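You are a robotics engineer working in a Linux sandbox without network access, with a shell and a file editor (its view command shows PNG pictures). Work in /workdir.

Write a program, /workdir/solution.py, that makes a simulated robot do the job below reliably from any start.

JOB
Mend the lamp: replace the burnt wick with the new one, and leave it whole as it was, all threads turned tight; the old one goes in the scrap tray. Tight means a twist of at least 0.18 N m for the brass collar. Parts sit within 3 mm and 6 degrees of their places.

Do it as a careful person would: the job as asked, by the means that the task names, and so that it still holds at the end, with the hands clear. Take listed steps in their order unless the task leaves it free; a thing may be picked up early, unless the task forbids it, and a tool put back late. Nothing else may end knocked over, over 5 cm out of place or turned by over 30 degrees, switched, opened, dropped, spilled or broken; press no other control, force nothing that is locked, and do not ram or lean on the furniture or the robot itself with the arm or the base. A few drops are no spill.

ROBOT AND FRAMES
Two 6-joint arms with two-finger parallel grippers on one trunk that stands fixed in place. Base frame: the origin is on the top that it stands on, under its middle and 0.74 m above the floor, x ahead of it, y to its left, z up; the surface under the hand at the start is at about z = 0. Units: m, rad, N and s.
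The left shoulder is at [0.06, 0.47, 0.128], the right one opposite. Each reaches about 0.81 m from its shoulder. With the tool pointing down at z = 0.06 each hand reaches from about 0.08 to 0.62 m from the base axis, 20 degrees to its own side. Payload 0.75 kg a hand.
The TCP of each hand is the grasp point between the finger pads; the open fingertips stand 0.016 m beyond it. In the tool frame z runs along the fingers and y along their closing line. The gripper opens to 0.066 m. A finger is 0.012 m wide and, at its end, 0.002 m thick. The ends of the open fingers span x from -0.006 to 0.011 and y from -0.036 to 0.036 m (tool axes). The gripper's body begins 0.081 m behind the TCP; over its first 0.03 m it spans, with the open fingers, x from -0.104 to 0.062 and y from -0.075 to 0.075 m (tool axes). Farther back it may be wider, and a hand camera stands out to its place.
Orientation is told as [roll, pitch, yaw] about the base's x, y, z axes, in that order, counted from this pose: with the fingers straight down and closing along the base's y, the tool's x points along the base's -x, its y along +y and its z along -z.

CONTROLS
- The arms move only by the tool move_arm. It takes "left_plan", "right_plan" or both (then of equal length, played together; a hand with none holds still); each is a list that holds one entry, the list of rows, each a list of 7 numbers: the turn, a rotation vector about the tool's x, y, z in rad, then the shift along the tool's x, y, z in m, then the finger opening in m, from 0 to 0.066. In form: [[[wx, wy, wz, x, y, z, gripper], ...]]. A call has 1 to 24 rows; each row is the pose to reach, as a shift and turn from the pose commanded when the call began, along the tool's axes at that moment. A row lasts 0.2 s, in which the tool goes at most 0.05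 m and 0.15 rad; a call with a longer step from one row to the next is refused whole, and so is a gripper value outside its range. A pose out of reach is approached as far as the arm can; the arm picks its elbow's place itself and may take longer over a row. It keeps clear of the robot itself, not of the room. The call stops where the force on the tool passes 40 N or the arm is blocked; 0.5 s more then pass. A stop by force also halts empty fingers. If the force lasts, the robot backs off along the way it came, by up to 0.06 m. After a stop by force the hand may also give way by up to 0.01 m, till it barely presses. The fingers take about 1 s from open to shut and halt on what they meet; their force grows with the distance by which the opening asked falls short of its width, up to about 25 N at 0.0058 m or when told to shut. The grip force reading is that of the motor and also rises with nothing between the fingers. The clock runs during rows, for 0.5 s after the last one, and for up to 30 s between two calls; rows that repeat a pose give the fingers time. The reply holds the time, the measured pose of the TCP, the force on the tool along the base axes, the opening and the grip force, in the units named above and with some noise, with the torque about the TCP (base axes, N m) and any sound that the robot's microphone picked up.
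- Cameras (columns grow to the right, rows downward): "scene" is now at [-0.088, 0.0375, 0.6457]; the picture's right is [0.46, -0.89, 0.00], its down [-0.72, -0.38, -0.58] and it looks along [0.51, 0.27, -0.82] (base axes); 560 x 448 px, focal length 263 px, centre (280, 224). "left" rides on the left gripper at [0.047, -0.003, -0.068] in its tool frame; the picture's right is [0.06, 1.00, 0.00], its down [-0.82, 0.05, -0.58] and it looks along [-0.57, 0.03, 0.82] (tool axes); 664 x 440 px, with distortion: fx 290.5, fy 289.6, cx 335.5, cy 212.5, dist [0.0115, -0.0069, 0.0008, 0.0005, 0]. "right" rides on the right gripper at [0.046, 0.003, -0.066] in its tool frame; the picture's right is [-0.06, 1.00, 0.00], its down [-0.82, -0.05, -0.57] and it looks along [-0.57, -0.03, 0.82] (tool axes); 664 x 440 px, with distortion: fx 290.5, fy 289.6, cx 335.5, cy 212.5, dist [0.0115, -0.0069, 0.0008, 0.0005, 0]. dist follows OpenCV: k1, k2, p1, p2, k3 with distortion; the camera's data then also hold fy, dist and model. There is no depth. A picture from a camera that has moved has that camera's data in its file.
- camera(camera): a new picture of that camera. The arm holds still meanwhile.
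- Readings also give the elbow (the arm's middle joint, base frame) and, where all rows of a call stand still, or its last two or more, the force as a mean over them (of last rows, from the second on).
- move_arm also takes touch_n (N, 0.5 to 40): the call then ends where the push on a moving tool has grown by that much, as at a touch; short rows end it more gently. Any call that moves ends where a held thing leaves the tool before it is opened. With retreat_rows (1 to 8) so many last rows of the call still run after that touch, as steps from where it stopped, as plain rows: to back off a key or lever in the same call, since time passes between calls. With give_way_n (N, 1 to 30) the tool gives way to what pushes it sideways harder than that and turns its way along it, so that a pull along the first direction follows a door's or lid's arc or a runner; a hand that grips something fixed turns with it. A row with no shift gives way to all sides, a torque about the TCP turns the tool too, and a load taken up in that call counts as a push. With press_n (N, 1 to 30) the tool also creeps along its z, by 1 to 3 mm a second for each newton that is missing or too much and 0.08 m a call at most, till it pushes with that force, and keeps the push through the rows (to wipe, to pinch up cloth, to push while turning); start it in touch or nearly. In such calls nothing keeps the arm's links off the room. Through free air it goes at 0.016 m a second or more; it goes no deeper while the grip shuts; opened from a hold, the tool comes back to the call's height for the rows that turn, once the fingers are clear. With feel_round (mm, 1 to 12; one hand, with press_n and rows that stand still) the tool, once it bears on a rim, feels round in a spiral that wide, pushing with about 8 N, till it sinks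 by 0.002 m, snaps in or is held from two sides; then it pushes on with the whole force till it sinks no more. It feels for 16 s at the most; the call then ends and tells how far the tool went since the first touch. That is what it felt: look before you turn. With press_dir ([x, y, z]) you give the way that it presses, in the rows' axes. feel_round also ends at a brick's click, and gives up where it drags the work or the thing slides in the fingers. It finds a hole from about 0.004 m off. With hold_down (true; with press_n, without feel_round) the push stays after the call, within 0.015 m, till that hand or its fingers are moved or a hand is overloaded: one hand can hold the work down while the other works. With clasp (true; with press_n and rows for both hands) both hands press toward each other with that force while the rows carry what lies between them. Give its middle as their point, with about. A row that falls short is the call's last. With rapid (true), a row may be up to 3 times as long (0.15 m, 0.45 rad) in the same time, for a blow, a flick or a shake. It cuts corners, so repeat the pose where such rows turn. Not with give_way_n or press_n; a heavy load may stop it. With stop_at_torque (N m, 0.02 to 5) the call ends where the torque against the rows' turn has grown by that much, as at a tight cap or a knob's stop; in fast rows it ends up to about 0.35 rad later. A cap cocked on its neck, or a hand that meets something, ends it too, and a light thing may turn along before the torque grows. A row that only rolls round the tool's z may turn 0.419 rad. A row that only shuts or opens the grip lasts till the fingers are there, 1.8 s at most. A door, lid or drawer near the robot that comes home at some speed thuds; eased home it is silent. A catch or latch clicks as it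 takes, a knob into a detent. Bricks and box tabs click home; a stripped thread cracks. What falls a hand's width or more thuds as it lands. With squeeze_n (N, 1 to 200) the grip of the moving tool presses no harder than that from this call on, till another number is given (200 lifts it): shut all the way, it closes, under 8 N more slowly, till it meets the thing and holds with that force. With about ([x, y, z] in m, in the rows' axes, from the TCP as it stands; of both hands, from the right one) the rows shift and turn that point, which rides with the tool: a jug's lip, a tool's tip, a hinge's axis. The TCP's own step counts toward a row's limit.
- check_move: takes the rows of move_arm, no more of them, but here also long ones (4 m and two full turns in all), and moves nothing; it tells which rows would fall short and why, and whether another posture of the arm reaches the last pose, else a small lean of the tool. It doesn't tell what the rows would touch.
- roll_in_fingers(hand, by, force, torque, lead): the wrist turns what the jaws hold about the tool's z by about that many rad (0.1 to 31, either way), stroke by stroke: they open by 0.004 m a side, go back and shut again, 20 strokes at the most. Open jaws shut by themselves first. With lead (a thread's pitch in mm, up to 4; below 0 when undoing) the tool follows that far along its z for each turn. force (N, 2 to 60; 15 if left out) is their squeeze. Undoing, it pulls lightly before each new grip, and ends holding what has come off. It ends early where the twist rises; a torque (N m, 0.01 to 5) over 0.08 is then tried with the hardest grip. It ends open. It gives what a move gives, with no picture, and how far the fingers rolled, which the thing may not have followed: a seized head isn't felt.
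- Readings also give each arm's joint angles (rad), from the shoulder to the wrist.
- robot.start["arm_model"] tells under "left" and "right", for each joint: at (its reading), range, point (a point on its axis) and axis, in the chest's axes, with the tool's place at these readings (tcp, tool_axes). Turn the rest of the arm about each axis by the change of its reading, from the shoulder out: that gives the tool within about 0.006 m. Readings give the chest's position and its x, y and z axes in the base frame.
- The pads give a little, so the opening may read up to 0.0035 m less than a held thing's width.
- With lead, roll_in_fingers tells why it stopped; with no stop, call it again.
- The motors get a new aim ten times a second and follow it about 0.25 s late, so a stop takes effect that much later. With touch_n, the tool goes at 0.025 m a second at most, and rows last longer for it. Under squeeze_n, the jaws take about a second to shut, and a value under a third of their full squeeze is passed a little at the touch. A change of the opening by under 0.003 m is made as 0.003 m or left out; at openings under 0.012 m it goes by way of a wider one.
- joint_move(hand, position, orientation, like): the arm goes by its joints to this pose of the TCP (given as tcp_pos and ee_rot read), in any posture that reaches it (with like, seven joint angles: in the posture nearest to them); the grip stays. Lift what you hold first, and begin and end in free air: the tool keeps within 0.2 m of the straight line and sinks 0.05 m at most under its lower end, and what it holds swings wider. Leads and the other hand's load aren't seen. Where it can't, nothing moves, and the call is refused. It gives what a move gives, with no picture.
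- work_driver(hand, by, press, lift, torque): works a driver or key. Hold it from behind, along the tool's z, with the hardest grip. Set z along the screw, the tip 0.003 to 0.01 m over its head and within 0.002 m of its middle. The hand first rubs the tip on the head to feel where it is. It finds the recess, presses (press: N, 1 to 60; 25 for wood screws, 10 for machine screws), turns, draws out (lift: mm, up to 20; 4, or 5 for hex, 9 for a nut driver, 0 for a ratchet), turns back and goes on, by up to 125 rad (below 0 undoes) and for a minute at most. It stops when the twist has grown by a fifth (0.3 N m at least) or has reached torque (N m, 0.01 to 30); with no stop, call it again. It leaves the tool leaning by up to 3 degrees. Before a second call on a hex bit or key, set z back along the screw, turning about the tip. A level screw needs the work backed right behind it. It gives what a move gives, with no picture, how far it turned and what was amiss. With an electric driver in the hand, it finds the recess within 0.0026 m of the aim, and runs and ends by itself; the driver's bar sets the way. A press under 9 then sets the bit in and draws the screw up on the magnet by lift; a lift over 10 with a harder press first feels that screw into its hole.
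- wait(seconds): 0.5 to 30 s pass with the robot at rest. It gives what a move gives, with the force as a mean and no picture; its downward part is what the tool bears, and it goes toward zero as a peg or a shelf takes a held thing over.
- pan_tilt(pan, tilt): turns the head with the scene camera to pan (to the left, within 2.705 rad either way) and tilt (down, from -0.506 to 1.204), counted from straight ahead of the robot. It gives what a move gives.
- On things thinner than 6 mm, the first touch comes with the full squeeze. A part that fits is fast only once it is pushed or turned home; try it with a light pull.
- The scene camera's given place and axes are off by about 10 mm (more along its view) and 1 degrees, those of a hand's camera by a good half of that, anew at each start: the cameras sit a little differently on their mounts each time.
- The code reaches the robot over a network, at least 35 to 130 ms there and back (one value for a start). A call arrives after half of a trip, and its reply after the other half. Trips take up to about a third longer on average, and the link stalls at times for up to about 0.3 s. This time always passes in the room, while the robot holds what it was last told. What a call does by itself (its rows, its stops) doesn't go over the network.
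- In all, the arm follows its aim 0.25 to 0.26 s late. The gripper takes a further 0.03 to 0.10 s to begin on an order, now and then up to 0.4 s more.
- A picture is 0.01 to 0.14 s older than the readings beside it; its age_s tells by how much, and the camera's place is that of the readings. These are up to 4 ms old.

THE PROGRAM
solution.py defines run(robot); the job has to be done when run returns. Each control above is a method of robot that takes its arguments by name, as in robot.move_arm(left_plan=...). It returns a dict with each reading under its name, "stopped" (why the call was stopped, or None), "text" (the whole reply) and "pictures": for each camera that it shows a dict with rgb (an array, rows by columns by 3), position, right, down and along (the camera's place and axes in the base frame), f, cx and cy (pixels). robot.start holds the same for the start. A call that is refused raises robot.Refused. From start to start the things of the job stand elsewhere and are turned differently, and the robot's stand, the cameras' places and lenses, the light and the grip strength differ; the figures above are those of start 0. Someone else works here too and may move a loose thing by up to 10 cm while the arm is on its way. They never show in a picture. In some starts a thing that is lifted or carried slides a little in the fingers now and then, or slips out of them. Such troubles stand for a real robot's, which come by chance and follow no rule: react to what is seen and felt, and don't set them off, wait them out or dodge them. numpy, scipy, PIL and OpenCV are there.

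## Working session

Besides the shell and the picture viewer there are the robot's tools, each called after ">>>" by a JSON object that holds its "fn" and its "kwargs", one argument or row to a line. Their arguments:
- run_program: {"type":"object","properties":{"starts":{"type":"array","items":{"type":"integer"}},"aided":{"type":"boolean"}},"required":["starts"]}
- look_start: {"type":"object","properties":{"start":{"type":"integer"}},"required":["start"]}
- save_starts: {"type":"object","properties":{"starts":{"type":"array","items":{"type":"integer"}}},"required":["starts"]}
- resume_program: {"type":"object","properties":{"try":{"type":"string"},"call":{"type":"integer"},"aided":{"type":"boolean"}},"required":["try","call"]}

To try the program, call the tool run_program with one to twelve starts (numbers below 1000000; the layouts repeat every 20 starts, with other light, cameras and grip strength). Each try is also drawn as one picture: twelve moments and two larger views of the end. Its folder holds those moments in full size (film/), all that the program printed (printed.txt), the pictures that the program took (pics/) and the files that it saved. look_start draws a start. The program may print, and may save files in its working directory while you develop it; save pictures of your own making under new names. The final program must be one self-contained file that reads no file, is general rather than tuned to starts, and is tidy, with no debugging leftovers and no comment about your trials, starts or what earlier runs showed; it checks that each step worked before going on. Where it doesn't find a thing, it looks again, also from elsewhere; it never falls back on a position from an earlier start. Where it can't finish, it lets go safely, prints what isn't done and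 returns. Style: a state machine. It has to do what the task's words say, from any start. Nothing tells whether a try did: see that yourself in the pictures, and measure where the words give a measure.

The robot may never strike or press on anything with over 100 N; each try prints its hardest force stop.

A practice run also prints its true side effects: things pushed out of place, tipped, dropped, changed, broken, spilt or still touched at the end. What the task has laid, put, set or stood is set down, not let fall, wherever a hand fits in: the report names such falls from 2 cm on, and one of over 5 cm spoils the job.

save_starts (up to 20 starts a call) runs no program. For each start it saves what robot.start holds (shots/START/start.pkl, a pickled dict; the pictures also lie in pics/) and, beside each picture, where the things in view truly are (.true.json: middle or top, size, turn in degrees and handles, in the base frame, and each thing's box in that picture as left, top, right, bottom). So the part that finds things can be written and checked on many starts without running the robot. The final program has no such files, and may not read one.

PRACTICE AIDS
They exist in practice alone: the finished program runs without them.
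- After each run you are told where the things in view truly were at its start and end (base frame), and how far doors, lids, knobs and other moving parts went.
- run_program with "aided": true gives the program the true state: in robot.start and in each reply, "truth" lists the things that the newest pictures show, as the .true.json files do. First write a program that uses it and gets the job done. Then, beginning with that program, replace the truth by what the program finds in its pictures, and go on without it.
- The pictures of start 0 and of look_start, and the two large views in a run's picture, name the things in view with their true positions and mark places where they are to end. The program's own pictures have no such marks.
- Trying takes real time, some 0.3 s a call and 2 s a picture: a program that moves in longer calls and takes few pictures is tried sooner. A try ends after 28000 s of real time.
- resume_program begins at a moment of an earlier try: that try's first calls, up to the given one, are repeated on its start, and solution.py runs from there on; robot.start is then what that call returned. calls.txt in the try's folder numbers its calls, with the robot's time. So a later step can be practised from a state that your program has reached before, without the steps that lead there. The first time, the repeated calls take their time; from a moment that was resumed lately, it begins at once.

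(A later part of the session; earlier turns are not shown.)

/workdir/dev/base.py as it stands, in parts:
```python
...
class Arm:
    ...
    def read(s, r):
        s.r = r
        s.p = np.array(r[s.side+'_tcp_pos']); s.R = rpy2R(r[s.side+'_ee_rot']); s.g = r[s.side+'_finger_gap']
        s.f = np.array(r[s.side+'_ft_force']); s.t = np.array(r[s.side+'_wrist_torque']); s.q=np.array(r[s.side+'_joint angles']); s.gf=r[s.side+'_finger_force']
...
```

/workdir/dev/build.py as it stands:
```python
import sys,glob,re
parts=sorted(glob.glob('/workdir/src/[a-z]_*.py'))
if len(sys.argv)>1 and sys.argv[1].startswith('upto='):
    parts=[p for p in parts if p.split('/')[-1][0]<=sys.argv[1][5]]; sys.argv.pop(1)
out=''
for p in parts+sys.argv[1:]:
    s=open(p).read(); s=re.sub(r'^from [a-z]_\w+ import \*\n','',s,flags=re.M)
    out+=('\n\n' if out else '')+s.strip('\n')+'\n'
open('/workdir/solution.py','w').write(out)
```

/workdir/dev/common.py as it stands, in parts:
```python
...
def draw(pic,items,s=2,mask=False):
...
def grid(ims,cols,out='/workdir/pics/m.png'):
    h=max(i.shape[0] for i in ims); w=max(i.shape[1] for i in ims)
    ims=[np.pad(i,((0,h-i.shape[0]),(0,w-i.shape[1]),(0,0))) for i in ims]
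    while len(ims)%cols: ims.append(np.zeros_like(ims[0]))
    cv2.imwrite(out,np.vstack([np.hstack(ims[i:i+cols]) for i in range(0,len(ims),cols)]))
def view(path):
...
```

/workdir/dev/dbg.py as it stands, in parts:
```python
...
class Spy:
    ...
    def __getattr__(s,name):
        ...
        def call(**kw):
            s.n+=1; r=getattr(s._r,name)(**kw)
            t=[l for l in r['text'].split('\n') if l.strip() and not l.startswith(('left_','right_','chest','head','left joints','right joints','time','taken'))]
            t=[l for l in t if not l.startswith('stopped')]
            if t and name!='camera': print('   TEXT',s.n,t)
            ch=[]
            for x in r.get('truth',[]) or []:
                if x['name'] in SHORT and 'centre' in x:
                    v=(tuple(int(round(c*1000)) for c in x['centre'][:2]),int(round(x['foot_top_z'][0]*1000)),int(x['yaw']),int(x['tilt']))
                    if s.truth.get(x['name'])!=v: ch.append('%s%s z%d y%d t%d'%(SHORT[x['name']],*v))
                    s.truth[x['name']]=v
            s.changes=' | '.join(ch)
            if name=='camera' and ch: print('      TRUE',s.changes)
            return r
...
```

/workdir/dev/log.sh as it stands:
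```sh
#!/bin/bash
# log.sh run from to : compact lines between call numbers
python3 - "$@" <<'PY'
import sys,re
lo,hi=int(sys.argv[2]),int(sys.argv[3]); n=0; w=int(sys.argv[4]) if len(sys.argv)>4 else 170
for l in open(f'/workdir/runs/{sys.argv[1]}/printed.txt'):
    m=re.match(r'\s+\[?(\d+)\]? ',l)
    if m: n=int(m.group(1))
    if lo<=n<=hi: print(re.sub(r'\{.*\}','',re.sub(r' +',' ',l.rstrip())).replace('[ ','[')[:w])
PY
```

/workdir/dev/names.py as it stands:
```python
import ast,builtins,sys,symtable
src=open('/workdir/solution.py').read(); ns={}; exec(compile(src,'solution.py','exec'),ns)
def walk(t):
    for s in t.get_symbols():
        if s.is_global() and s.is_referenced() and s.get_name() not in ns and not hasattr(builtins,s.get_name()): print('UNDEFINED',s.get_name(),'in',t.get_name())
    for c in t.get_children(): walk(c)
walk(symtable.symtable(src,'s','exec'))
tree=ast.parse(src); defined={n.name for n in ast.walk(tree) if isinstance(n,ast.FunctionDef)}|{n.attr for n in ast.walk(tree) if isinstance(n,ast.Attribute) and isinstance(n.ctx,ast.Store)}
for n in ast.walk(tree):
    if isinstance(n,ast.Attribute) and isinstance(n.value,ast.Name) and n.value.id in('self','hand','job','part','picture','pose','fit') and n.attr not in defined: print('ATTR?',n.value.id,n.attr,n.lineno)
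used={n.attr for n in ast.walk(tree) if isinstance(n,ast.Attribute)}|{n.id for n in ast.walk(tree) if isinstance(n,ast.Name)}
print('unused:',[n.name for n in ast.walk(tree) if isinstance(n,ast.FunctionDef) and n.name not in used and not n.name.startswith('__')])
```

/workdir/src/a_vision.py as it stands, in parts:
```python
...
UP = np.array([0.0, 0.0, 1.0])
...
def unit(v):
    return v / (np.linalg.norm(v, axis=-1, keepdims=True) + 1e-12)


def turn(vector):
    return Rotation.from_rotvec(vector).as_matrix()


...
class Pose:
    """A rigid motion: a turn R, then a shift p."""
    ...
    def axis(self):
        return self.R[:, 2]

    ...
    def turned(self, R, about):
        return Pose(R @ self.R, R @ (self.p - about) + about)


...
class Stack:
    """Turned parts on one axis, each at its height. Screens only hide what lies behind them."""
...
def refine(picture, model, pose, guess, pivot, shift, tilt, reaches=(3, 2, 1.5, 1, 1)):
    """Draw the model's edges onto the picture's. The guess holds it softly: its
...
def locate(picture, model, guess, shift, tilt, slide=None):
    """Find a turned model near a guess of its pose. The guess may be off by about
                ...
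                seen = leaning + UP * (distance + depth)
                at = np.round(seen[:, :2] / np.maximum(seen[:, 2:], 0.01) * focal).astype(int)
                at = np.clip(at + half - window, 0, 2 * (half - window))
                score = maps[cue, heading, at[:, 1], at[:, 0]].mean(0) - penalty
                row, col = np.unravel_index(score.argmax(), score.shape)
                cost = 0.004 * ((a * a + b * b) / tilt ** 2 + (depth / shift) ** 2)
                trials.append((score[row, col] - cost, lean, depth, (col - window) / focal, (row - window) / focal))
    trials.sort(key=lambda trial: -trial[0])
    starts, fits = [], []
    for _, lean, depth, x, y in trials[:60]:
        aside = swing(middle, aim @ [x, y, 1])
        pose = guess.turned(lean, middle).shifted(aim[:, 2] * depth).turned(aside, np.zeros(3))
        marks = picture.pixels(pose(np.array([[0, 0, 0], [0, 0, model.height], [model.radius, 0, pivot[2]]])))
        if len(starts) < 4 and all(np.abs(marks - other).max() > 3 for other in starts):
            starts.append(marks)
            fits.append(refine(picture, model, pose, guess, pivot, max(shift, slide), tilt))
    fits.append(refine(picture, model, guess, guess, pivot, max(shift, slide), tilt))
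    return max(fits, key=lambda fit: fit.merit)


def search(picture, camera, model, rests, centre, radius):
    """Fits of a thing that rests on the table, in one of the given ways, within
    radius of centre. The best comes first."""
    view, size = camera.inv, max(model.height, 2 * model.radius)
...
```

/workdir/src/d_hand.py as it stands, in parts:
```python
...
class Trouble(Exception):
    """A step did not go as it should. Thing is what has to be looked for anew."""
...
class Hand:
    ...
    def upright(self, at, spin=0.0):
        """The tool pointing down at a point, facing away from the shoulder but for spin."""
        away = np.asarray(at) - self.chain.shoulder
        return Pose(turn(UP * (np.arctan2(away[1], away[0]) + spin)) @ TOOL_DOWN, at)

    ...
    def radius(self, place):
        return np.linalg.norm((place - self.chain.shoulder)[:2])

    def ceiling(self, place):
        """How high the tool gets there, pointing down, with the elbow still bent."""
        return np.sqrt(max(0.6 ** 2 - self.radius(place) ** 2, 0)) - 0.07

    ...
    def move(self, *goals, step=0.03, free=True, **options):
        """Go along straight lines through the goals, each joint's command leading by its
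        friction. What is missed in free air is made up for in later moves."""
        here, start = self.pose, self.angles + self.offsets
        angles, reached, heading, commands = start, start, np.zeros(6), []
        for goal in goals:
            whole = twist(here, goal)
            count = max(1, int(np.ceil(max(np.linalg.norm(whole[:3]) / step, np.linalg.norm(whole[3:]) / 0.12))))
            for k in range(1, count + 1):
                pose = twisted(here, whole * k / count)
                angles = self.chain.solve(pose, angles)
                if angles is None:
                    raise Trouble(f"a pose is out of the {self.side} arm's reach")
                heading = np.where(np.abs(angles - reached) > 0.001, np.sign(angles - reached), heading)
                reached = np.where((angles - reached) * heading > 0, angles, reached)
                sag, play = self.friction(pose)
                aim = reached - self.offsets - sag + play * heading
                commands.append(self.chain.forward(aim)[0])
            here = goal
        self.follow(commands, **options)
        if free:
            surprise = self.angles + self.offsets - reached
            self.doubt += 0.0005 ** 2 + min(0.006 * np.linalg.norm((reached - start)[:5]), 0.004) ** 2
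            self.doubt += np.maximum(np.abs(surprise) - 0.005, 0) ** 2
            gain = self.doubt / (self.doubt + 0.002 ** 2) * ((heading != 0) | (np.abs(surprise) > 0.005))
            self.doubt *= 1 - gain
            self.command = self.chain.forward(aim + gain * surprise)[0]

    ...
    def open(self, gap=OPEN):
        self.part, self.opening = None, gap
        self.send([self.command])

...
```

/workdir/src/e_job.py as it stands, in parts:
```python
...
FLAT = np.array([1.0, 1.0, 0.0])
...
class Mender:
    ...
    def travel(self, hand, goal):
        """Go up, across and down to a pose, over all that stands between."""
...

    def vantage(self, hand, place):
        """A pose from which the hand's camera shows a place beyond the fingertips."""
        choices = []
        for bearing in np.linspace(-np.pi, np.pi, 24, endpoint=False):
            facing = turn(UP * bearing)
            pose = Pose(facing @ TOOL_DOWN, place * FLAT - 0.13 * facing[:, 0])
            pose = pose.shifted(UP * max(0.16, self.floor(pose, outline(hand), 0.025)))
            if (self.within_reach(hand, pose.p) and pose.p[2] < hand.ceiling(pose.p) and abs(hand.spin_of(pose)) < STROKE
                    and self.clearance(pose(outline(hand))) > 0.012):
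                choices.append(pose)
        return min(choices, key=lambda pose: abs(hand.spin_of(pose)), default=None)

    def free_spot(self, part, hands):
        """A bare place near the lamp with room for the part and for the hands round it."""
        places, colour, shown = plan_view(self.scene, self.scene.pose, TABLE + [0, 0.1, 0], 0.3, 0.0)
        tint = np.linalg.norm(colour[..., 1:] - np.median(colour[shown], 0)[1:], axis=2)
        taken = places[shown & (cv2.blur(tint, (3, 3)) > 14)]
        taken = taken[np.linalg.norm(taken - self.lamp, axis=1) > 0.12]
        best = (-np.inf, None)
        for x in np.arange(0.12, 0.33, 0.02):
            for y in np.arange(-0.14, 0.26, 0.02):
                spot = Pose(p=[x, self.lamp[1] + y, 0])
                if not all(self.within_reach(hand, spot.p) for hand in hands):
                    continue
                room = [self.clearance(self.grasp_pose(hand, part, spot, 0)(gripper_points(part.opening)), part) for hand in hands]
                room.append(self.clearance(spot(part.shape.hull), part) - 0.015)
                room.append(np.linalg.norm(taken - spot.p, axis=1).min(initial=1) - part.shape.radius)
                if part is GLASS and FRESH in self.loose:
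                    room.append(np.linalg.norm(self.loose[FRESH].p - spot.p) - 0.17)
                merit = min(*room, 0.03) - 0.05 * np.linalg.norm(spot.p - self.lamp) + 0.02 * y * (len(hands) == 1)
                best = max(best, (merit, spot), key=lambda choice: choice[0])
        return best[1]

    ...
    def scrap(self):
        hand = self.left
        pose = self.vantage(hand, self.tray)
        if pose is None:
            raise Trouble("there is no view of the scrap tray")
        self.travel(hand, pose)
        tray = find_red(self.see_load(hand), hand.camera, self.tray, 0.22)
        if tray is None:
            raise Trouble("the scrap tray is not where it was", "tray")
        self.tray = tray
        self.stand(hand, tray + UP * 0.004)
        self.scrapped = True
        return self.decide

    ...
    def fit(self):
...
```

```bash
cd /workdir && dev/log.sh 015_start1 8 124 150 | grep -v '^ \[.*BASE' | cut -c1-150; cd dev; python3 - <<'EOF'
from common import *
pic,v=view('../runs/015_start1/v142.pkl'); grid([draw(pic,[],1.5 if 0 else 1,True)],1)
EOF
```

```text
 [8] CHIMNEY m=0.67 s=0.67 n=222 at=[284.3 43.3 107.9] d=[0.3 -0.2 1.0] tilt=[-0.0 -0.0]
 9 l reach_for.settle n=1 p=[284.8 41.8 263.5] ax=[-0.0 0.0] s=0.01 gap=65.9 b=-3.0 tz=0.00
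 10 l grasp.reach_for n=5 p=[285.2 41.6 230.4] ax=[0.1 -0.2] s=-0.00 gap=65.9 b=-3.5 tz=0.02
 [11] CHIMNEY m=0.61 s=0.61 n=292 at=[283.7 44.9 108.6] d=[0.1 0.2 0.7] tilt=[0.2 -0.4]
 12 l shut.relax n=1 p=[285.2 42.1 229.6] ax=[0.1 -0.1] s=0.00 gap=65.9 b=-2.5 tz=-0.06
 13 l grasp.shut n=1 p=[284.8 42.0 229.6] ax=[0.1 -0.1] s=0.00 gap=36.5 b=-2.2 tz=-0.04 
 14 l lift_off.draw_out n=7 p=[284.8 42.3 277.5] ax=[0.1 0.3] s=-0.00 gap=36.5 b=-3.3 tz=0.02 | CHIM(295, 51) z154 y-90 t0
STATE park call 14
 15 l stand.travel n=6 p=[280.4 181.2 277.0] ax=[0.3 -0.2] s=0.00 gap=36.5 b=-2.6 tz=0.04 | CHIM(289, 189) z154 y-80 t0
 16 l stand.travel n=7 p=[281.5 184.1 158.4] ax=[0.3 0.0] s=-0.00 gap=36.5 b=-1.2 tz=-0.03 | CHIM(289, 191) z35 y-80 t0
 [17] kept s=0.61 at=[280.3 187.0 36.9] d=[-0.1 1.0 -0.2] tilt=[-0.1 -0.4]
 [17] CHIMNEY m=0.61 s=0.61 n=283 at=[280.3 187.0 36.8] d=[-0.1 1.0 -0.2] tilt=[-0.1 -0.5]
 18 l park.stand n=4 p=[281.0 183.8 129.2] ax=[0.3 -0.3] s=-0.00 gap=36.5 b=-2.2 tz=0.02 | CHIM(288, 191) z6 y-81 t0
 19 l stand.lower n=1 p=[281.2 183.2 127.0] ax=[0.1 -0.2] s=-0.00 gap=36.5 b=-1.7 tz=-0.03 | CHIM(289, 190) z4 y-80 t0
 20 l stand.lower n=1 p=[281.3 183.0 123.7] ax=[0.2 -0.3] s=-0.00 gap=36.5 b=-1.3 tz=0.00 | CHIM(289, 190) z1 y-81 t0
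 21 l stand.lower n=1 p=[281.5 182.7 123.1] ax=[0.2 -0.4] s=-0.00 gap=36.5 b=4.5 tz=-0.06 | CHIM(289, 190) z0 y-81 t0
 22 l let_go.relax n=1 p=[281.3 183.4 123.3] ax=[0.2 -0.2] s=-0.00 gap=36.5 b=-5.7 tz=0.00 | CHIM(288, 190) z0 y-81 t0
 23 l let_go.open n=1 p=[281.4 183.2 123.5] ax=[0.2 -0.2] s=-0.00 gap=65.9 b=-5.0 tz=-0.01 | CHIM(288, 191) z0 y-81 t0
 24 l stand.let_go n=5 p=[281.2 183.9 175.0] ax=[0.1 -0.4] s=-0.01 gap=65.9 b=-9.2 tz=-0.01
 [25] CHIMNEY m=0.67 s=0.67 n=215 at=[280.1 184.6 1.2] d=[-0.0 -0.1 -0.3] tilt=[-0.3 0.1]
STATE lift_off call 25
 26 l reach_for.travel n=6 p=[286.1 42.6 194.3] ax=[0.2 -0.2] s=0.00 gap=65.9 b=-1.0 tz=-0.01
 27 l reach_for.travel n=1 p=[285.9 42.3 194.6] ax=[0.3 -0.2] s=-0.01 gap=65.9 b=-3.1 tz=0.00
 [28] CONE m=0.92 s=0.92 n=147 at=[283.8 44.4 106.0] d=[0.3 -0.6 -0.7] tilt=[0.1 -0.1]
 29 l reach_for.settle n=2 p=[286.4 41.1 165.1] ax=[0.1 -0.0] s=0.01 gap=51.7 b=0.1 tz=0.01
 30 l grasp.reach_for n=4 p=[285.0 44.2 135.6] ax=[-0.1 0.3] s=-0.00 gap=51.7 b=6.9 tz=0.05
 [31] CONE m=0.82 s=0.82 n=240 at=[284.7 44.9 106.9] d=[0.2 -0.7 -0.8] tilt=[-0.0 0.1]
 32 l reach_for.settle n=1 p=[285.6 43.7 137.7] ax=[-0.2 0.1] s=-0.00 gap=51.7 b=-4.0 tz=-0.02
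 [33] CONE m=0.86 s=0.86 n=236 at=[284.3 45.0 106.8] d=[0.1 -0.8 -0.7] tilt=[0.1 0.0]
 34 l shut.relax n=1 p=[285.5 43.6 138.1] ax=[-0.3 0.1] s=-0.00 gap=51.7 b=-4.1 tz=0.01
 35 l grasp.shut n=1 p=[285.6 43.7 138.1] ax=[-0.3 0.0] s=-0.00 gap=34.0 b=-4.3 tz=-0.02 
 36 l lift_off.draw_out n=7 p=[285.5 45.0 183.2] ax=[-0.4 -0.0] s=-0.01 gap=33.8 b=-2.8 tz=0.01 | CONE(295, 51) z152 y-90 t0
STATE park call 36
 37 l stand.travel n=1 p=[285.9 44.2 190.3] ax=[-0.3 -0.2] s=-0.01 gap=33.8 b=-4.8 tz=0.02 | CONE(296, 51) z159 y-90 t0
 38 l stand.travel n=8 p=[120.7 183.0 186.0] ax=[-0.2 -0.1] s=-0.00 gap=33.8 b=-1.5 tz=0.00 | CONE(129, 188) z156 y-106 t0
 39 l stand.travel n=6 p=[119.0 185.3 68.0] ax=[-0.4 0.4] s=0.00 gap=33.8 b=-1.2 tz=-0.04 | CONE(127, 189) z38 y-106 t0
 TRUE CONE(127, 189) z37 y-106 t0
 [40] kept s=0.74 at=[118.7 187.3 36.9] d=[0.2 0.1 0.3] tilt=[-0.1 -0.4]
 [40] CONE m=0.75 s=0.75 n=216 at=[118.7 187.3 37.0] d=[0.2 0.1 0.3] tilt=[-0.1 -0.4]
 41 l park.stand n=4 p=[119.7 184.6 39.9] ax=[-0.5 -0.2] s=-0.02 gap=33.8 b=-0.6 tz=-0.03 | CONE(127, 188) z9 y-106 t0
 42 l stand.lower n=1 p=[119.8 183.6 36.1] ax=[-0.5 -0.1] s=-0.01 gap=33.8 b=-1.3 tz=0.00 | CONE(128, 187) z6 y-106 t0
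 43 l stand.lower n=1 p=[121.8 183.3 33.4] ax=[-0.1 -0.2] s=-0.00 gap=33.8 b=0.0 tz=0.08 | CONE(130, 187) z3 y-106 t0
 44 l stand.lower n=1 p=[120.2 183.1 32.1] ax=[-0.5 0.1] s=-0.01 gap=33.8 b=-0.7 tz=-0.04 | CONE(128, 187) z1 y-106 t0
 45 l stand.lower n=1 p=[120.4 182.5 31.1] ax=[-0.4 -0.3] s=-0.01 gap=33.8 b=-1.5 tz=0.00 | CONE(128, 186) z0 y-106 t1
 46 l stand.lower n=1 p=[120.4 182.5 30.7] ax=[-0.4 -0.4] s=-0.01 gap=33.8 b=1.6 tz=0.00 | CONE(128, 186) z0 y-106 t0
 47 l stand.lower n=1 p=[120.7 182.2 30.1] ax=[-0.4 -0.4] s=-0.01 gap=33.8 b=12.5 tz=0.01
 48 l let_go.relax n=1 p=[120.8 182.1 29.9] ax=[-0.3 -0.4] s=-0.01 gap=33.8 b=-2.8 tz=0.07
 49 l let_go.open n=1 p=[120.8 181.8 30.0] ax=[-0.3 -0.4] s=-0.01 gap=49.8 b=-3.1 tz=-0.01 | CONE(127, 186) z0 y-106 t0
 50 l stand.let_go n=4 p=[120.4 180.5 67.0] ax=[-0.3 -0.6] s=-0.01 gap=49.8 b=-8.4 tz=-0.01
 [51] CONE m=0.68 s=0.68 n=170 at=[119.2 183.5 -1.4] d=[-1.2 -0.5 -0.4] tilt=[-0.4 -0.2]
STATE unscrew call 51
 52 l reach_for.travel n=6 p=[119.2 179.5 171.6] ax=[-0.5 -0.8] s=-0.00 gap=65.7 b=-9.3 tz=0.03
 53 l reach_for.travel n=8 p=[284.4 46.5 190.3] ax=[0.2 0.3] s=0.00 gap=65.7 b=-2.7 tz=-0.05
 54 l reach_for.travel n=1 p=[284.4 44.6 190.7] ax=[-0.2 -0.1] s=-0.01 gap=65.7 b=-0.6 tz=0.03
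 [55] COLLAR m=0.73 s=0.73 n=375 at=[284.3 43.8 91.9] d=[0.0 -0.1 0.2] tilt=[0.2 -0.5]
 56 l reach_for.settle n=2 p=[283.8 45.4 158.2] ax=[-0.1 0.3] s=-0.00 gap=65.7 b=-0.2 tz=0.04
 57 l unscrew.reach_for n=6 p=[284.8 44.3 108.6] ax=[-0.1 0.3] s=0.01 gap=65.7 b=-1.0 tz=0.00
 [58] COLLAR m=0.77 s=0.77 n=622 at=[284.9 45.1 92.1] d=[0.2 -0.5 -0.0] tilt=[0.1 -0.2]
 59 l reach_for.settle n=1 p=[284.5 44.7 108.0] ax=[-0.4 0.3] s=-0.01 gap=65.7 b=-4.7 tz=0.02
 60 l reach_for.settle n=1 p=[285.6 44.0 113.7] ax=[0.3 -0.4] s=0.00 gap=65.7 b=-2.9 tz=0.02
 61 l reach_for.settle n=1 p=[284.8 43.5 114.2] ax=[0.2 -0.7] s=-0.00 gap=65.7 b=-1.6 tz=0.01
 62 l reach_for.settle n=1 p=[284.3 44.6 112.0] ax=[-0.1 -0.1] s=-0.00 gap=65.7 b=-1.5 tz=0.00
 [63] COLLAR m=0.76 s=0.76 n=602 at=[285.1 45.1 91.5] d=[0.1 -0.5 0.1] tilt=[0.1 -0.3]
 64 l wind_up.roll n=7 p=[285.4 45.7 111.9] ax=[0.0 0.2] s=-2.59 gap=65.7 b=-3.2 tz=0.00
 [65] COLLAR m=0.71 s=0.71 n=586 at=[282.7 47.5 91.5] d=[-0.2 -0.0 -0.4] tilt=[-0.1 -0.5]
 66 l wind_up.settle n=1 p=[283.2 47.3 110.6] ax=[-0.0 0.4] s=-2.60 gap=65.7 b=-1.4 tz=0.05
 67 l wind_up.settle n=1 p=[283.7 45.9 110.9] ax=[0.1 -0.1] s=-2.60 gap=65.7 b=-5.8 tz=0.02
 [68] COLLAR m=0.71 s=0.71 n=602 at=[283.5 46.1 91.5] d=[-0.4 -0.0 0.1] tilt=[-0.4 0.0]
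 69 l shut.relax n=1 p=[283.7 45.7 111.0] ax=[0.1 -0.1] s=-2.60 gap=65.7 b=-1.0 tz=-0.01
 70 l wind_up.shut n=1 p=[283.6 45.6 111.0] ax=[0.1 -0.2] s=-2.60 gap=55.2 b=-1.7 tz=0.01 
 71 l loosen.press n=1 p=[283.7 45.6 110.9] ax=[0.1 -0.4] s=-2.60 gap=55.2 b=8.4 tz=0.01
 72 l loosen.roll n=4 p=[283.6 45.6 110.8] ax=[0.4 -0.4] s=-2.46 gap=55.2 b=1.4 tz=-0.05 | COL(295, 50) z91 y-82 t0
 73 l loosen.twist_felt n=3 p=[283.6 45.6 110.8] ax=[0.4 -0.4] s=-2.46 gap=55.2 b=1.4 tz=-0.06
 74 l loosen.relax n=1 p=[283.5 45.6 110.9] ax=[0.4 -0.4] s=-2.46 gap=55.2 b=-3.1 tz=0.06
 75 l unscrew.roll n=21 p=[284.0 46.2 111.4] ax=[0.6 -0.4] s=2.59 gap=54.6 b=-4.4 tz=-0.04 | COL(295, 51) z92 y-153 t0 | OLD(295, 51) z72 y-90 t0 | BA
 [76] COLLAR m=0.69 s=0.69 n=594 at=[283.7 46.8 93.0] d=[-0.0 0.3 1.7] tilt=[0.0 0.2]
 77 l unscrew.open n=1 p=[284.8 46.8 111.6] ax=[0.5 -0.4] s=2.60 gap=65.7 b=-3.3 tz=0.00 | COL(294, 51) z92 y-153 t0 | OLD(294, 51) z72 y-90 t0 | BASE
 78 l wind_up.roll n=13 p=[283.8 46.6 111.8] ax=[0.5 -0.3] s=-2.59 gap=65.7 b=-4.7 tz=0.00
 [79] COLLAR m=0.69 s=0.69 n=612 at=[282.3 46.3 93.1] d=[-0.3 0.0 -0.1] tilt=[-0.2 0.2]
 80 l wind_up.settle n=1 p=[281.4 46.9 113.7] ax=[-0.2 -0.0] s=-2.61 gap=65.7 b=-1.3 tz=-0.01
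 81 l wind_up.settle n=1 p=[282.5 45.9 113.5] ax=[0.1 -0.1] s=-2.60 gap=65.7 b=-1.5 tz=-0.03
 [82] COLLAR m=0.70 s=0.71 n=610 at=[282.5 46.3 93.0] d=[-0.4 -0.0 -0.0] tilt=[-0.2 0.1]
 83 l shut.relax n=1 p=[282.4 46.1 113.5] ax=[0.1 -0.0] s=-2.60 gap=65.7 b=-4.5 tz=0.00
 84 l wind_up.shut n=1 p=[282.6 46.3 113.5] ax=[0.2 -0.1] s=-2.60 gap=55.2 b=-2.0 tz=0.01 
 85 l unscrew.roll n=21 p=[282.7 47.8 115.2] ax=[0.0 0.4] s=2.59 gap=55.2 b=-0.6 tz=-0.08 | COL(294, 52) z94 y144 t0 | OLD(294, 52) z72 y-90 t0 | BASE
 [86] COLLAR m=0.68 s=0.68 n=606 at=[282.6 47.9 94.9] d=[0.0 0.3 1.7] tilt=[-0.0 0.2]
 87 l unscrew.open n=1 p=[283.2 46.6 114.9] ax=[0.1 0.0] s=2.60 gap=65.9 b=-3.6 tz=0.01
 88 l wind_up.roll n=13 p=[283.3 46.1 115.1] ax=[0.1 -0.1] s=-2.59 gap=65.9 b=-3.5 tz=-0.02
 [89] COLLAR m=0.70 s=0.70 n=630 at=[281.8 47.2 94.7] d=[-0.3 -0.0 -0.1] tilt=[-0.2 0.1]
 90 l wind_up.settle n=1 p=[281.5 48.2 113.1] ax=[0.1 0.3] s=-2.59 gap=65.9 b=-0.6 tz=0.08
 91 l wind_up.settle n=1 p=[282.5 46.7 115.6] ax=[0.2 -0.0] s=-2.60 gap=65.9 b=-3.9 tz=0.01
 92 l wind_up.settle n=1 p=[281.6 47.4 113.8] ax=[0.1 0.1] s=-2.60 gap=65.9 b=-0.1 tz=0.02
 [93] COLLAR m=0.69 s=0.69 n=640 at=[281.8 47.0 94.6] d=[-0.4 0.0 0.1] tilt=[-0.3 0.2]
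 94 l shut.relax n=1 p=[281.4 47.8 113.6] ax=[-0.1 0.3] s=-2.61 gap=65.9 b=-4.2 tz=0.00
 95 l wind_up.shut n=1 p=[281.2 47.6 113.7] ax=[-0.0 0.2] s=-2.61 gap=55.0 b=-4.1 tz=0.01  | COL(294, 52) z94 y143 t0
 96 l unscrew.roll n=21 p=[282.7 50.3 115.2] ax=[-0.1 0.8] s=2.59 gap=55.0 b=1.7 tz=-0.05 | COL(293, 54) z96 y81 t0 | OLD(293, 54) z72 y-89 t0 | BASE(
 [97] COLLAR m=0.68 s=0.68 n=630 at=[282.3 49.7 96.4] d=[0.1 0.4 1.6] tilt=[-0.0 0.1]
 98 l unscrew.open n=1 p=[282.5 48.9 115.2] ax=[-0.1 0.2] s=2.60 gap=65.9 b=-3.7 tz=-0.02
 99 l wind_up.roll n=13 p=[282.8 48.3 115.0] ax=[0.0 0.1] s=-2.59 gap=65.9 b=-1.4 tz=0.05
 [100] COLLAR m=0.70 s=0.70 n=641 at=[281.5 49.2 96.1] d=[-0.2 0.0 0.1] tilt=[-0.3 0.2]
 101 l wind_up.settle n=1 p=[280.7 49.5 116.2] ax=[-0.2 0.1] s=-2.60 gap=65.9 b=-2.2 tz=0.01
 102 l wind_up.settle n=1 p=[281.1 49.1 116.2] ax=[-0.1 -0.1] s=-2.60 gap=65.9 b=-2.6 tz=0.02
 [103] COLLAR m=0.71 s=0.71 n=645 at=[281.4 48.9 96.3] d=[-0.4 0.0 0.0] tilt=[-0.3 0.1]
 104 l shut.relax n=1 p=[281.6 49.5 116.5] ax=[0.1 -0.1] s=-2.60 gap=65.9 b=-2.7 tz=-0.02
 105 l wind_up.shut n=1 p=[281.3 49.4 116.5] ax=[0.0 -0.1] s=-2.60 gap=54.6 b=-4.0 tz=0.01 
 106 l unscrew.roll n=21 p=[282.3 49.2 118.4] ax=[0.1 -0.2] s=2.59 gap=54.0 b=-2.5 tz=0.00 | COL(293, 55) z98 y15 t0 | BASE(293, 55) z0 y-89 t0
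 [107] COLLAR m=0.42 s=0.44 n=616 at=[282.2 50.9 98.1] d=[0.4 0.7 1.9] tilt=[-0.4 -1.9]
 108 l unscrew n=3 p=[281.8 49.7 121.1] ax=[-0.0 0.1] s=2.60 gap=54.0 b=-10.1 tz=0.01 | COL(293, 55) z101 y15 t0
 [109] COLLAR m=0.68 s=0.69 n=614 at=[281.5 51.0 101.1] d=[-0.2 1.0 3.1] tilt=[0.1 0.1]
 110 l unscrew.draw_out n=7 p=[281.3 50.4 172.5] ax=[-0.3 0.5] s=2.59 gap=54.0 b=-8.3 tz=-0.03 | COL(292, 56) z152 y15 t1 | OLD(293, 55) z72 y-89 t0
 111 l unscrew.roll n=11 p=[282.1 50.2 176.4] ax=[0.1 0.2] s=0.01 gap=54.0 b=-7.8 tz=0.00 | COL(294, 55) z156 y-133 t0
STATE park call 111
 112 l stand.travel n=6 p=[118.5 92.2 174.7] ax=[-0.2 -0.5] s=-0.00 gap=54.0 b=-1.4 tz=0.00 | COL(129, 95) z154 y-153 t1
 113 l stand.travel n=6 p=[122.0 92.5 59.4] ax=[0.1 -0.3] s=0.00 gap=54.0 b=-2.0 tz=0.01 | COL(132, 95) z39 y-152 t1
 TRUE COL(132, 94) z39 y-152 t1
 [114] kept s=0.72 at=[122.6 91.2 39.4] d=[0.0 -0.0 -0.1] tilt=[-0.2 0.1]
 [114] COLLAR m=0.72 s=0.72 n=658 at=[122.6 91.2 39.4] d=[0.0 -0.0 -0.1] tilt=[-0.2 0.1]
 115 l park.stand n=4 p=[119.4 90.6 28.0] ax=[0.0 -0.1] s=-0.00 gap=54.0 b=-0.4 tz=0.06 | COL(129, 93) z8 y-153 t0
 116 l stand.lower n=1 p=[119.7 90.4 24.5] ax=[-0.2 -0.3] s=-0.00 gap=54.0 b=-0.8 tz=0.00 | COL(130, 93) z4 y-152 t0
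 117 l stand.lower n=1 p=[119.8 90.7 22.0] ax=[-0.3 -0.3] s=-0.01 gap=54.0 b=-1.1 tz=0.04 | COL(130, 93) z2 y-153 t1
 118 l stand.lower n=1 p=[120.0 90.4 19.9] ax=[-0.3 -0.3] s=-0.01 gap=54.0 b=0.3 tz=0.03 | COL(130, 93) z0 y-153 t0
 119 l stand.lower n=1 p=[120.0 90.0 19.7] ax=[-0.1 -0.4] s=-0.00 gap=54.0 b=0.3 tz=0.04 | COL(130, 92) z0 y-153 t0
 120 l stand.lower n=1 p=[120.0 89.9 19.6] ax=[-0.1 -0.5] s=0.00 gap=54.0 b=8.6 tz=0.13
 121 l let_go.relax n=1 p=[120.0 89.9 19.6] ax=[-0.1 -0.5] s=0.00 gap=54.0 b=-4.2 tz=0.02
 122 l let_go.open n=1 p=[120.3 89.9 19.7] ax=[0.0 -0.5] s=0.00 gap=65.9 b=-3.9 tz=0.00
 123 l stand.let_go n=5 p=[120.1 87.8 59.2] ax=[-0.1 -0.4] s=-0.00 gap=65.9 b=-8.7 tz=-0.04
 [124] COLLAR m=0.72 s=0.72 n=499 at=[120.2 89.1 -0.7] d=[-0.4 0.5 -0.3] tilt=[-0.2 -0.5]
STATE lift_off call 124
```

View /workdir/pics/m.png

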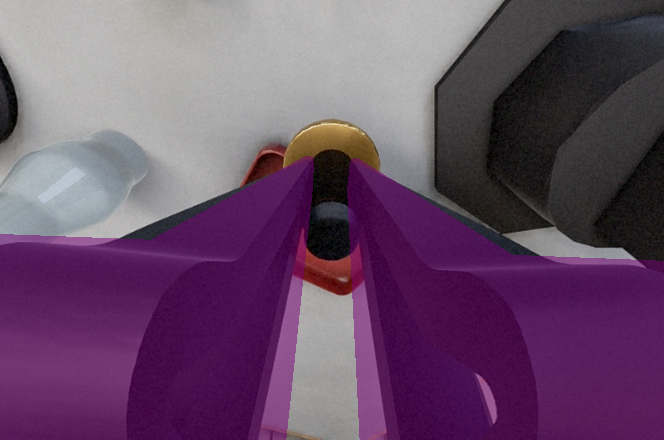

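```bash
cd /workdir && cat > dev/t27.py <<'EOF'
from common import *
from e_job import *
import time
for k in sys.argv[2:]:
    pic,v=view(f'{sys.argv[1]}/v{int(k):03d}.pkl'); pic.slot=(v['mount'],v['gap']); cam=Pose(*v['cam'])
    for L,S,pose,guess,m in v['fits']:
        model=Stack(*[(globals()[a],z) for a,z in L],screens=[(globals()[a],z) for a,z in S])
        t=time.time(); F=locate(pic,model,Pose(*guess),0.003,0.03); print(k,L[0][0],round(m,2),'->',round(F.merit,2),(cam@F.pose).p*1000,np.degrees((cam@F.pose).axis[:2]),round(time.time()-t,2))
EOF
cd dev; python3 t27.py ../runs/015_start1 107 97 11; cd ..; python3 - <<'EOF'
p='/workdir/src/a_vision.py'; s=open(p).read()
s=s.replace('''    starts, fits = [], []
    for _, lean''','''    starts, fits = [], []
    reaches = (7, 5) * int(picture.f[0] > 2 * focal) + (3, 2, 1.5, 1, 1)
    for _, lean''')
s=s.replace("fits.append(refine(picture, model, pose, guess, pivot, max(shift, slide), tilt))","fits.append(refine(picture, model, pose, guess, pivot, max(shift, slide), tilt, reaches))")
open(p,'w').write(s)
EOF
cd dev; python3 t27.py ../runs/015_start1 107 97 11 109 31 135
```

```text
107 BASE 0.77 -> 0.77 [281.663  50.141   0.173] [0.062 0.052] 0.32
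107 COLLAR 0.42 -> 0.43 [282.145  50.842  98.097] [-0.361 -1.826] 0.42
97 BASE 0.79 -> 0.78 [282.287  49.563   0.461] [-0.011 -0.17 ] 0.29
97 COLLAR 0.68 -> 0.68 [282.338  49.711  96.359] [-0.034  0.139] 0.4
11 BASE 0.66 -> 0.66 [283.772  44.497   0.811] [-0.071  0.113] 0.24
11 CHIMNEY 0.61 -> 0.61 [283.746  44.886 108.557] [ 0.202 -0.355] 0.25
107 BASE 0.77 -> 0.77 [281.663  50.13    0.15 ] [0.058 0.06 ] 0.36
107 COLLAR 0.42 -> 0.43 [282.143  50.807  98.118] [-0.35 -1.79] 0.52
97 BASE 0.79 -> 0.78 [282.285  49.568   0.466] [-0.013 -0.175] 0.38
97 COLLAR 0.68 -> 0.68 [282.337  49.711  96.359] [-0.033  0.14 ] 0.53
11 BASE 0.66 -> 0.66 [283.772  44.497   0.811] [-0.071  0.113] 0.24
11 CHIMNEY 0.61 -> 0.61 [283.731  44.897 108.561] [ 0.208 -0.358] 0.33
109 BASE 0.8 -> 0.8 [281.814  50.09    0.084] [-0.068 -0.013] 0.37
109 COLLAR 0.68 -> 0.45 [281.616  51.219 100.966] [-0.272 -1.795] 0.52
31 BASE 0.76 -> 0.76 [284.431  45.347   0.718] [0.026 0.159] 0.37
31 CONE 0.82 -> 0.82 [284.654  44.874 106.941] [-0.047  0.072] 0.21
135 BASE 0.74 -> 0.74 [282.605  48.916   0.504] [-0.022  0.043] 0.29
135 OLD_WICK 0.66 -> 0.66 [282.887  48.675  71.484] [ 0.4  -1.23] 0.15
```

```bash
cd /workdir && python3 - <<'EOF'
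p='/workdir/src/a_vision.py'; s=open(p).read()
s=s.replace('''    reaches = (7, 5) * int(picture.f[0] > 2 * focal) + (3, 2, 1.5, 1, 1)
''','')
s=s.replace("max(shift, slide), tilt, reaches))","max(shift, slide), tilt))")
s=s.replace('''    fits.append(refine(picture, model, guess, guess, pivot, max(shift, slide), tilt))
    return max(fits, key=lambda fit: fit.merit)
''','''    fits.append(refine(picture, model, guess, guess, pivot, max(shift, slide), tilt))
    best = max(fits, key=lambda fit: fit.merit).pose
    for lean in 0.03 * np.array([[1, 0, 0], [-1, 0, 0], [0, 1, 0], [0, -1, 0]]):
        pose = best.turned(turn(best.R @ lean), best(pivot))
        fits.append(refine(picture, model, pose, guess, pivot, max(shift, slide), tilt, (2, 1.5, 1, 1)))
    return max(fits, key=lambda fit: fit.merit)
''')
open(p,'w').write(s)
p='/workdir/src/e_job.py'; s=open(p).read()
a=s.index('    def vantage('); b=s.index('    def free_spot(')
s=s[:a]+'''    def vantage(self, hand, place):
        """A pose from which the hand's camera looks down on a place."""
        away = unit((place - hand.chain.shoulder) * FLAT)
        at = hand.chain.shoulder * FLAT + away * np.clip(hand.radius(place) - 0.015, 0.17, 0.51)
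        return hand.upright(at + UP * min(0.27, hand.ceiling(at)))

'''+s[b:]
s=s.replace('''        pose = self.vantage(hand, self.tray)
        if pose is None:
            raise Trouble("there is no view of the scrap tray")
        self.travel(hand, pose)
''','''        self.travel(hand, self.vantage(hand, self.tray))
''')
open(p,'w').write(s)
p='/workdir/src/d_hand.py'; s=open(p).read()
s=s.replace('''            surprise = self.angles + self.offsets - reached
''','''            surprise = self.angles + self.offsets - reached
            LOG(self, surprise, heading, reached - start, len(commands))  # DEV
''')
open(p,'w').write(s)
p='/workdir/dev/dbg.py'; s=open(p).read()
s+='''
def LOG(h,surprise,heading,moved,n):
    pickle.dump((h.robot.n,h.side,h.angles,surprise,heading,moved,n,h.doubt.copy(),h.force,h.radius(h.pose.p),h.pose.p[2],h.robot.dt),open('arm.pkl','ab'))
'''
s=s.replace("s.n+=1; r=getattr(s._r,name)(**kw)","s.n+=1; r=getattr(s._r,name)(**kw); t=r.get('time',getattr(s,'_t',0) if '_t' in s.__dict__ else 0); s.dt=t-s.__dict__.get('_t',0); s._t=t")
open(p,'w').write(s)
EOF
cd dev; python3 t27.py ../runs/015_start1 107 109 135; cd ..;  python3 dev/build.py dev/dbg.py; python3 dev/names.py
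```

```text
107 BASE 0.77 -> 0.77 [281.664  50.137   0.165] [0.065 0.051] 0.48
107 COLLAR 0.42 -> 0.65 [282.089  50.467  98.361] [0.022 0.323] 0.69
109 BASE 0.8 -> 0.8 [281.813  50.087   0.081] [-0.069 -0.01 ] 0.48
109 COLLAR 0.68 -> 0.68 [281.546  51.044 101.111] [0.114 0.112] 0.65
135 BASE 0.74 -> 0.74 [282.604  48.916   0.503] [-0.024  0.045] 0.38
135 OLD_WICK 0.66 -> 0.66 [282.887  48.675  71.484] [ 0.4  -1.23] 0.23
UNDEFINED k in top
UNDEFINED v in top
UNDEFINED self in top
UNDEFINED part in top
unused: ['persistent_id', 'reducer_override', 'persistent_load']
```

>>> {"fn": "run_program", "kwargs": {
  "starts": [1,2],
  "aided": true
}}

```text
start 1: the program ran to its end; ended at 491 s after 392 calls; force stops 0; side effects: none; picture: runs/016_start1/film.png
truly, at the start (base frame, m): new wick middle [0.178, -0.118, 0.034], turned -92.0 degrees; flame cone middle [0.295, 0.05, 0.124], turned -90.0 degrees; glass chimney middle [0.295, 0.05, 0.174], turned -90.0 degrees; brass collar middle [0.295, 0.05, 0.105], turned -90.0 degrees; burnt wick middle [0.295, 0.05, 0.106], turned -90.0 degrees; lamp scrap top [0.255, 0.36, 0.004], turned -90.0 degrees; oil lamp base middle [0.295, 0.05, 0.05], turned -90.0 degrees; leaflet middle [0.56, 0.157, 0.133], turned -104.0 degrees; scrap tray middle [0.255, 0.36, 0.011], turned -90.0 degrees; wick holder middle [0.235, -0.25, 0.017], turned -90.0 degrees
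truly, at the end (base frame, m): new wick middle [0.292, 0.056, 0.106], turned -72.0 degrees; flame cone middle [0.292, 0.057, 0.124], turned -89.0 degrees; glass chimney middle [0.293, 0.057, 0.174], turned -90.0 degrees; brass collar middle [0.292, 0.057, 0.105], turned -10.0 degrees; burnt wick middle [0.256, 0.358, 0.038], turned -58.0 degrees; lamp scrap top [0.255, 0.36, 0.004], turned -90.0 degrees; scrap tray middle [0.255, 0.36, 0.011], turned -90.0 degrees; wick holder middle [0.235, -0.25, 0.017], turned -90.0 degrees
8.2 258.5] ax=[ 0.0 -0.7] s=-0.00 gap=36.5 b=-4.3 tz=0.03   | CHIM(293, 57) z136 y-90 t0
      [375] kept s=0.63 at=[281.5  51.8 137.8] d=[0.1 1.2 0.2] tilt=[-0.0 -0.1]
      [375] CHIMNEY m=0.63 s=0.63 n=284 at=[281.5  51.9 137.8] d=[0.1 1.2 0.2] tilt=[-0.0 -0.1]
      [375] BASE m=0.93 s=0.93 n=94 at=[281.1  51.5   1.4] d=[0.2 0.3 0.5] tilt=[-0.1  0.0]
  376 l fit.line_up n=3 p=[282.5  48.9 248.8] ax=[ 0.0 -0.9] s=-0.01 gap=36.5 b=-3.3 tz=0.03   | CHIM(292, 58) z127 y-90 t0
  377 l fit.lower n=1 p=[283.5  48.9 243.2] ax=[ 0.1 -0.6] s=-0.01 gap=36.5 b=-2.4 tz=0.00   | CHIM(293, 58) z121 y-90 t0
  378 l fit.lower n=1 p=[283.0  47.7 241.1] ax=[-0.1 -0.8] s=-0.01 gap=36.5 b=-2.7 tz=0.00   | CHIM(293, 57) z119 y-90 t0
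  379 l fit.lower n=1 p=[283.0  47.5 239.4] ax=[-0.0 -0.8] s=-0.01 gap=36.5 b=-3.5 tz=-0.01   | CHIM(293, 57) z117 y-90 t0
  380 l fit.lower n=1 p=[283.4  47.7 236.9] ax=[-0.0 -0.8] s=-0.01 gap=36.5 b=-2.8 tz=0.04   | CHIM(293, 57) z115 y-90 t0
  381 l fit.lower n=1 p=[283.6  47.7 234.0] ax=[-0.0 -0.8] s=-0.01 gap=36.5 b=-3.5 tz=-0.01   | CHIM(293, 57) z112 y-90 t0
  382 l fit.lower n=1 p=[283.5  47.8 231.3] ax=[-0.1 -0.8] s=-0.01 gap=36.5 b=-2.8 tz=0.02   | CHIM(293, 57) z109 y-90 t0
  383 l fit.lower n=1 p=[283.7  47.7 229.7] ax=[-0.1 -0.8] s=-0.01 gap=36.5 b=-2.7 tz=-0.01   | CHIM(293, 57) z108 y-90 t0
  384 l fit.lower n=1 p=[283.4  47.7 228.9] ax=[-0.0 -0.9] s=-0.00 gap=36.5 b=-1.9 tz=-0.01   | CHIM(293, 57) z107 y-90 t0
  385 l fit.lower n=1 p=[283.2  48.0 228.9] ax=[ 0.1 -1.0] s=-0.00 gap=36.5 b=-0.2 tz=0.02   | CHIM(293, 57) z107 y-90 t1
  386 l fit.lower n=1 p=[283.7  47.2 228.7] ax=[ 0.3 -1.5] s=-0.00 gap=36.5 b=3.7 tz=-0.01   | CHIM(293, 57) z107 y-90 t0
  387 l let_go.relax n=1 p=[283.7  47.6 228.8] ax=[ 0.4 -1.5] s=-0.00 gap=36.5 b=-5.8 tz=0.00   
  388 l let_go.open n=1 p=[283.9  47.5 228.9] ax=[ 0.4 -1.5] s=-0.01 gap=65.9 b=-3.2 tz=-0.01   
  389 l fit.let_go n=5 p=[284.2  47.7 280.2] ax=[ 0.7 -1.7] s=-0.00 gap=65.9 b=-1.2 tz=0.01   
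      [390] BASE m=0.74 s=0.74 n=136 at=[281.1  51.5  -0.1] d=[ 0.1  0.1 -1.4] tilt=[-0.2  0.3]
      [390] CHIMNEY m=0.67 s=0.67 n=216 at=[281.9  51.9 107.8] d=[ 1.2 -0.0  0.8] tilt=[ 0.1 -0.4]
STATE finish call 390
  391 l stand_aside.travel n=17 p=[239.9 458.3 281.5] ax=[0.1 0.0] s=-0.00 gap=65.9 b=-2.2 tz=-0.01   
  392 l stand_aside.travel n=1 p=[240.8 461.1 279.8] ax=[ 0.2 -0.2] s=-0.00 gap=65.9 b=-1.3 tz=0.03   
The lamp is whole again with its new wick, and the burnt one is in the scrap tray.

start 2: the program ran to its end; ended at 424 s after 330 calls; force stops 0; side effects: none; picture: runs/016_start2/film.png
truly, at the start (base frame, m): new wick middle [0.208, 0.009, 0.034], turned 133.0 degrees; flame cone middle [0.295, 0.15, 0.124], turned -90.0 degrees; glass chimney middle [0.295, 0.15, 0.174], turned -90.0 degrees; brass collar middle [0.295, 0.15, 0.105], turned -90.0 degrees; burnt wick middle [0.295, 0.15, 0.106], turned -90.0 degrees; lamp scrap top [0.255, 0.46, 0.004], turned -90.0 degrees; scrap tray middle [0.255, 0.46, 0.011], turned -90.0 degrees; oil lamp base middle [0.295, 0.15, 0.05], turned -90.0 degrees; leaflet middle [0.559, 0.186, 0.133], turned -91.0 degrees
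truly, at the end (base frame, m): new wick middle [0.293, 0.153, 0.106], turned 150.0 degrees; flame cone middle [0.292, 0.155, 0.124], turned -91.0 degrees; glass chimney middle [0.292, 0.153, 0.174], turned -90.0 degrees; brass collar middle [0.293, 0.154, 0.105], turned -4.0 degrees; burnt wick middle [0.258, 0.46, 0.038], turned -39.0 degrees; lamp scrap top [0.255, 0.46, 0.004], turned -90.0 degrees; scrap tray middle [0.255, 0.46, 0.011], turned -90.0 degrees; oil lamp base middle [0.293, 0.154, 0.05], turned -88.0 degrees
.1]
      [313] CHIMNEY m=0.66 s=0.66 n=291 at=[292.2 152.4 153.6] d=[ 0.1  1.5 -0.0] tilt=[ 0.2 -0.1]
      [313] BASE m=0.94 s=0.94 n=71 at=[293.1 152.7   0.4] d=[-0.1  0.6  0.1] tilt=[-0.1 -0.0]
  314 l fit.line_up n=2 p=[294.2 150.4 268.0] ax=[ 0.0 -1.2] s=-0.00 gap=36.4 b=-1.3 tz=-0.02   | CHIM(292, 154) z147 y-90 t1
      [315] kept s=0.64 at=[292.8 151.5 148.5] d=[ 0.1  1.3 -0.0] tilt=[-0.0  0.3]
      [315] CHIMNEY m=0.64 s=0.64 n=291 at=[292.8 151.6 148.5] d=[ 0.2  1.5 -0.0] tilt=[-0.0  0.3]
      [315] BASE m=0.94 s=0.94 n=73 at=[293.3 152.6   0.8] d=[ 0.4 -0.1  0.4] tilt=[-0.1 -0.0]
  316 l fit.line_up n=5 p=[295.1 151.1 247.2] ax=[ 0.3 -0.9] s=-0.01 gap=36.4 b=-2.8 tz=0.03   | CHIM(293, 155) z126 y-90 t1
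  317 l fit.lower n=1 p=[293.8 150.8 244.1] ax=[-0.2 -0.9] s=-0.01 gap=36.4 b=-1.9 tz=0.03   | CHIM(292, 154) z123 y-90 t0
  318 l fit.lower n=1 p=[294.2 150.3 240.7] ax=[-0.1 -1.0] s=-0.00 gap=36.4 b=-2.0 tz=-0.01   | CHIM(292, 154) z120 y-90 t1
  319 l fit.lower n=1 p=[294.0 150.4 238.6] ax=[-0.2 -0.9] s=-0.00 gap=36.4 b=-1.8 tz=0.01   | CHIM(292, 154) z118 y-90 t0
  320 l fit.lower n=1 p=[294.0 150.8 235.3] ax=[-0.1 -1.0] s=-0.01 gap=36.4 b=-2.2 tz=-0.02   | CHIM(292, 154) z115 y-90 t1
  321 l fit.lower n=1 p=[294.4 150.1 232.5] ax=[-0.1 -1.0] s=-0.00 gap=36.4 b=-2.8 tz=0.01   | CHIM(292, 154) z111 y-90 t1
  322 l fit.lower n=1 p=[294.4 150.1 232.1] ax=[-0.1 -1.0] s=-0.00 gap=36.4 b=-1.6 tz=0.04   
  323 l fit.lower n=1 p=[294.1 150.4 229.1] ax=[-0.1 -1.0] s=-0.00 gap=36.4 b=-2.2 tz=-0.02   | CHIM(292, 154) z108 y-90 t1
  324 l fit.lower n=1 p=[294.3 150.2 227.3] ax=[-0.1 -1.1] s=-0.01 gap=36.4 b=1.3 tz=0.02   | CHIM(292, 154) z107 y-90 t0
  325 l fit.lower n=1 p=[294.5 149.8 227.1] ax=[ 0.1 -1.3] s=-0.01 gap=36.4 b=4.1 tz=-0.03   
  326 l let_go.relax n=1 p=[294.5 149.8 227.1] ax=[ 0.1 -1.3] s=-0.01 gap=36.4 b=-3.7 tz=-0.01   
  327 l let_go.open n=1 p=[294.5 149.8 227.2] ax=[ 0.1 -1.3] s=-0.01 gap=66.0 b=-4.6 tz=-0.01   | CHIM(292, 153) z107 y-90 t0
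  328 l fit.let_go n=5 p=[293.6 151.1 278.1] ax=[ 0.3 -1.5] s=-0.00 gap=66.0 b=-2.2 tz=0.00   
      [329] BASE m=0.73 s=0.73 n=140 at=[292.7 152.9  -0.4] d=[-0.5  0.3 -1.1] tilt=[-0.2  0.2]
      [329] CHIMNEY m=0.74 s=0.74 n=222 at=[292.4 152.0 107.2] d=[ 0.1 -1.2  0.6] tilt=[ 0.2 -0.3]
STATE finish call 329
  330 l stand_aside.travel n=14 p=[240.5 459.0 280.8] ax=[ 0.1 -0.0] s=0.01 gap=66.0 b=-2.3 tz=-0.04   
The lamp is whole again with its new wick, and the burnt one is in the scrap tray.
```

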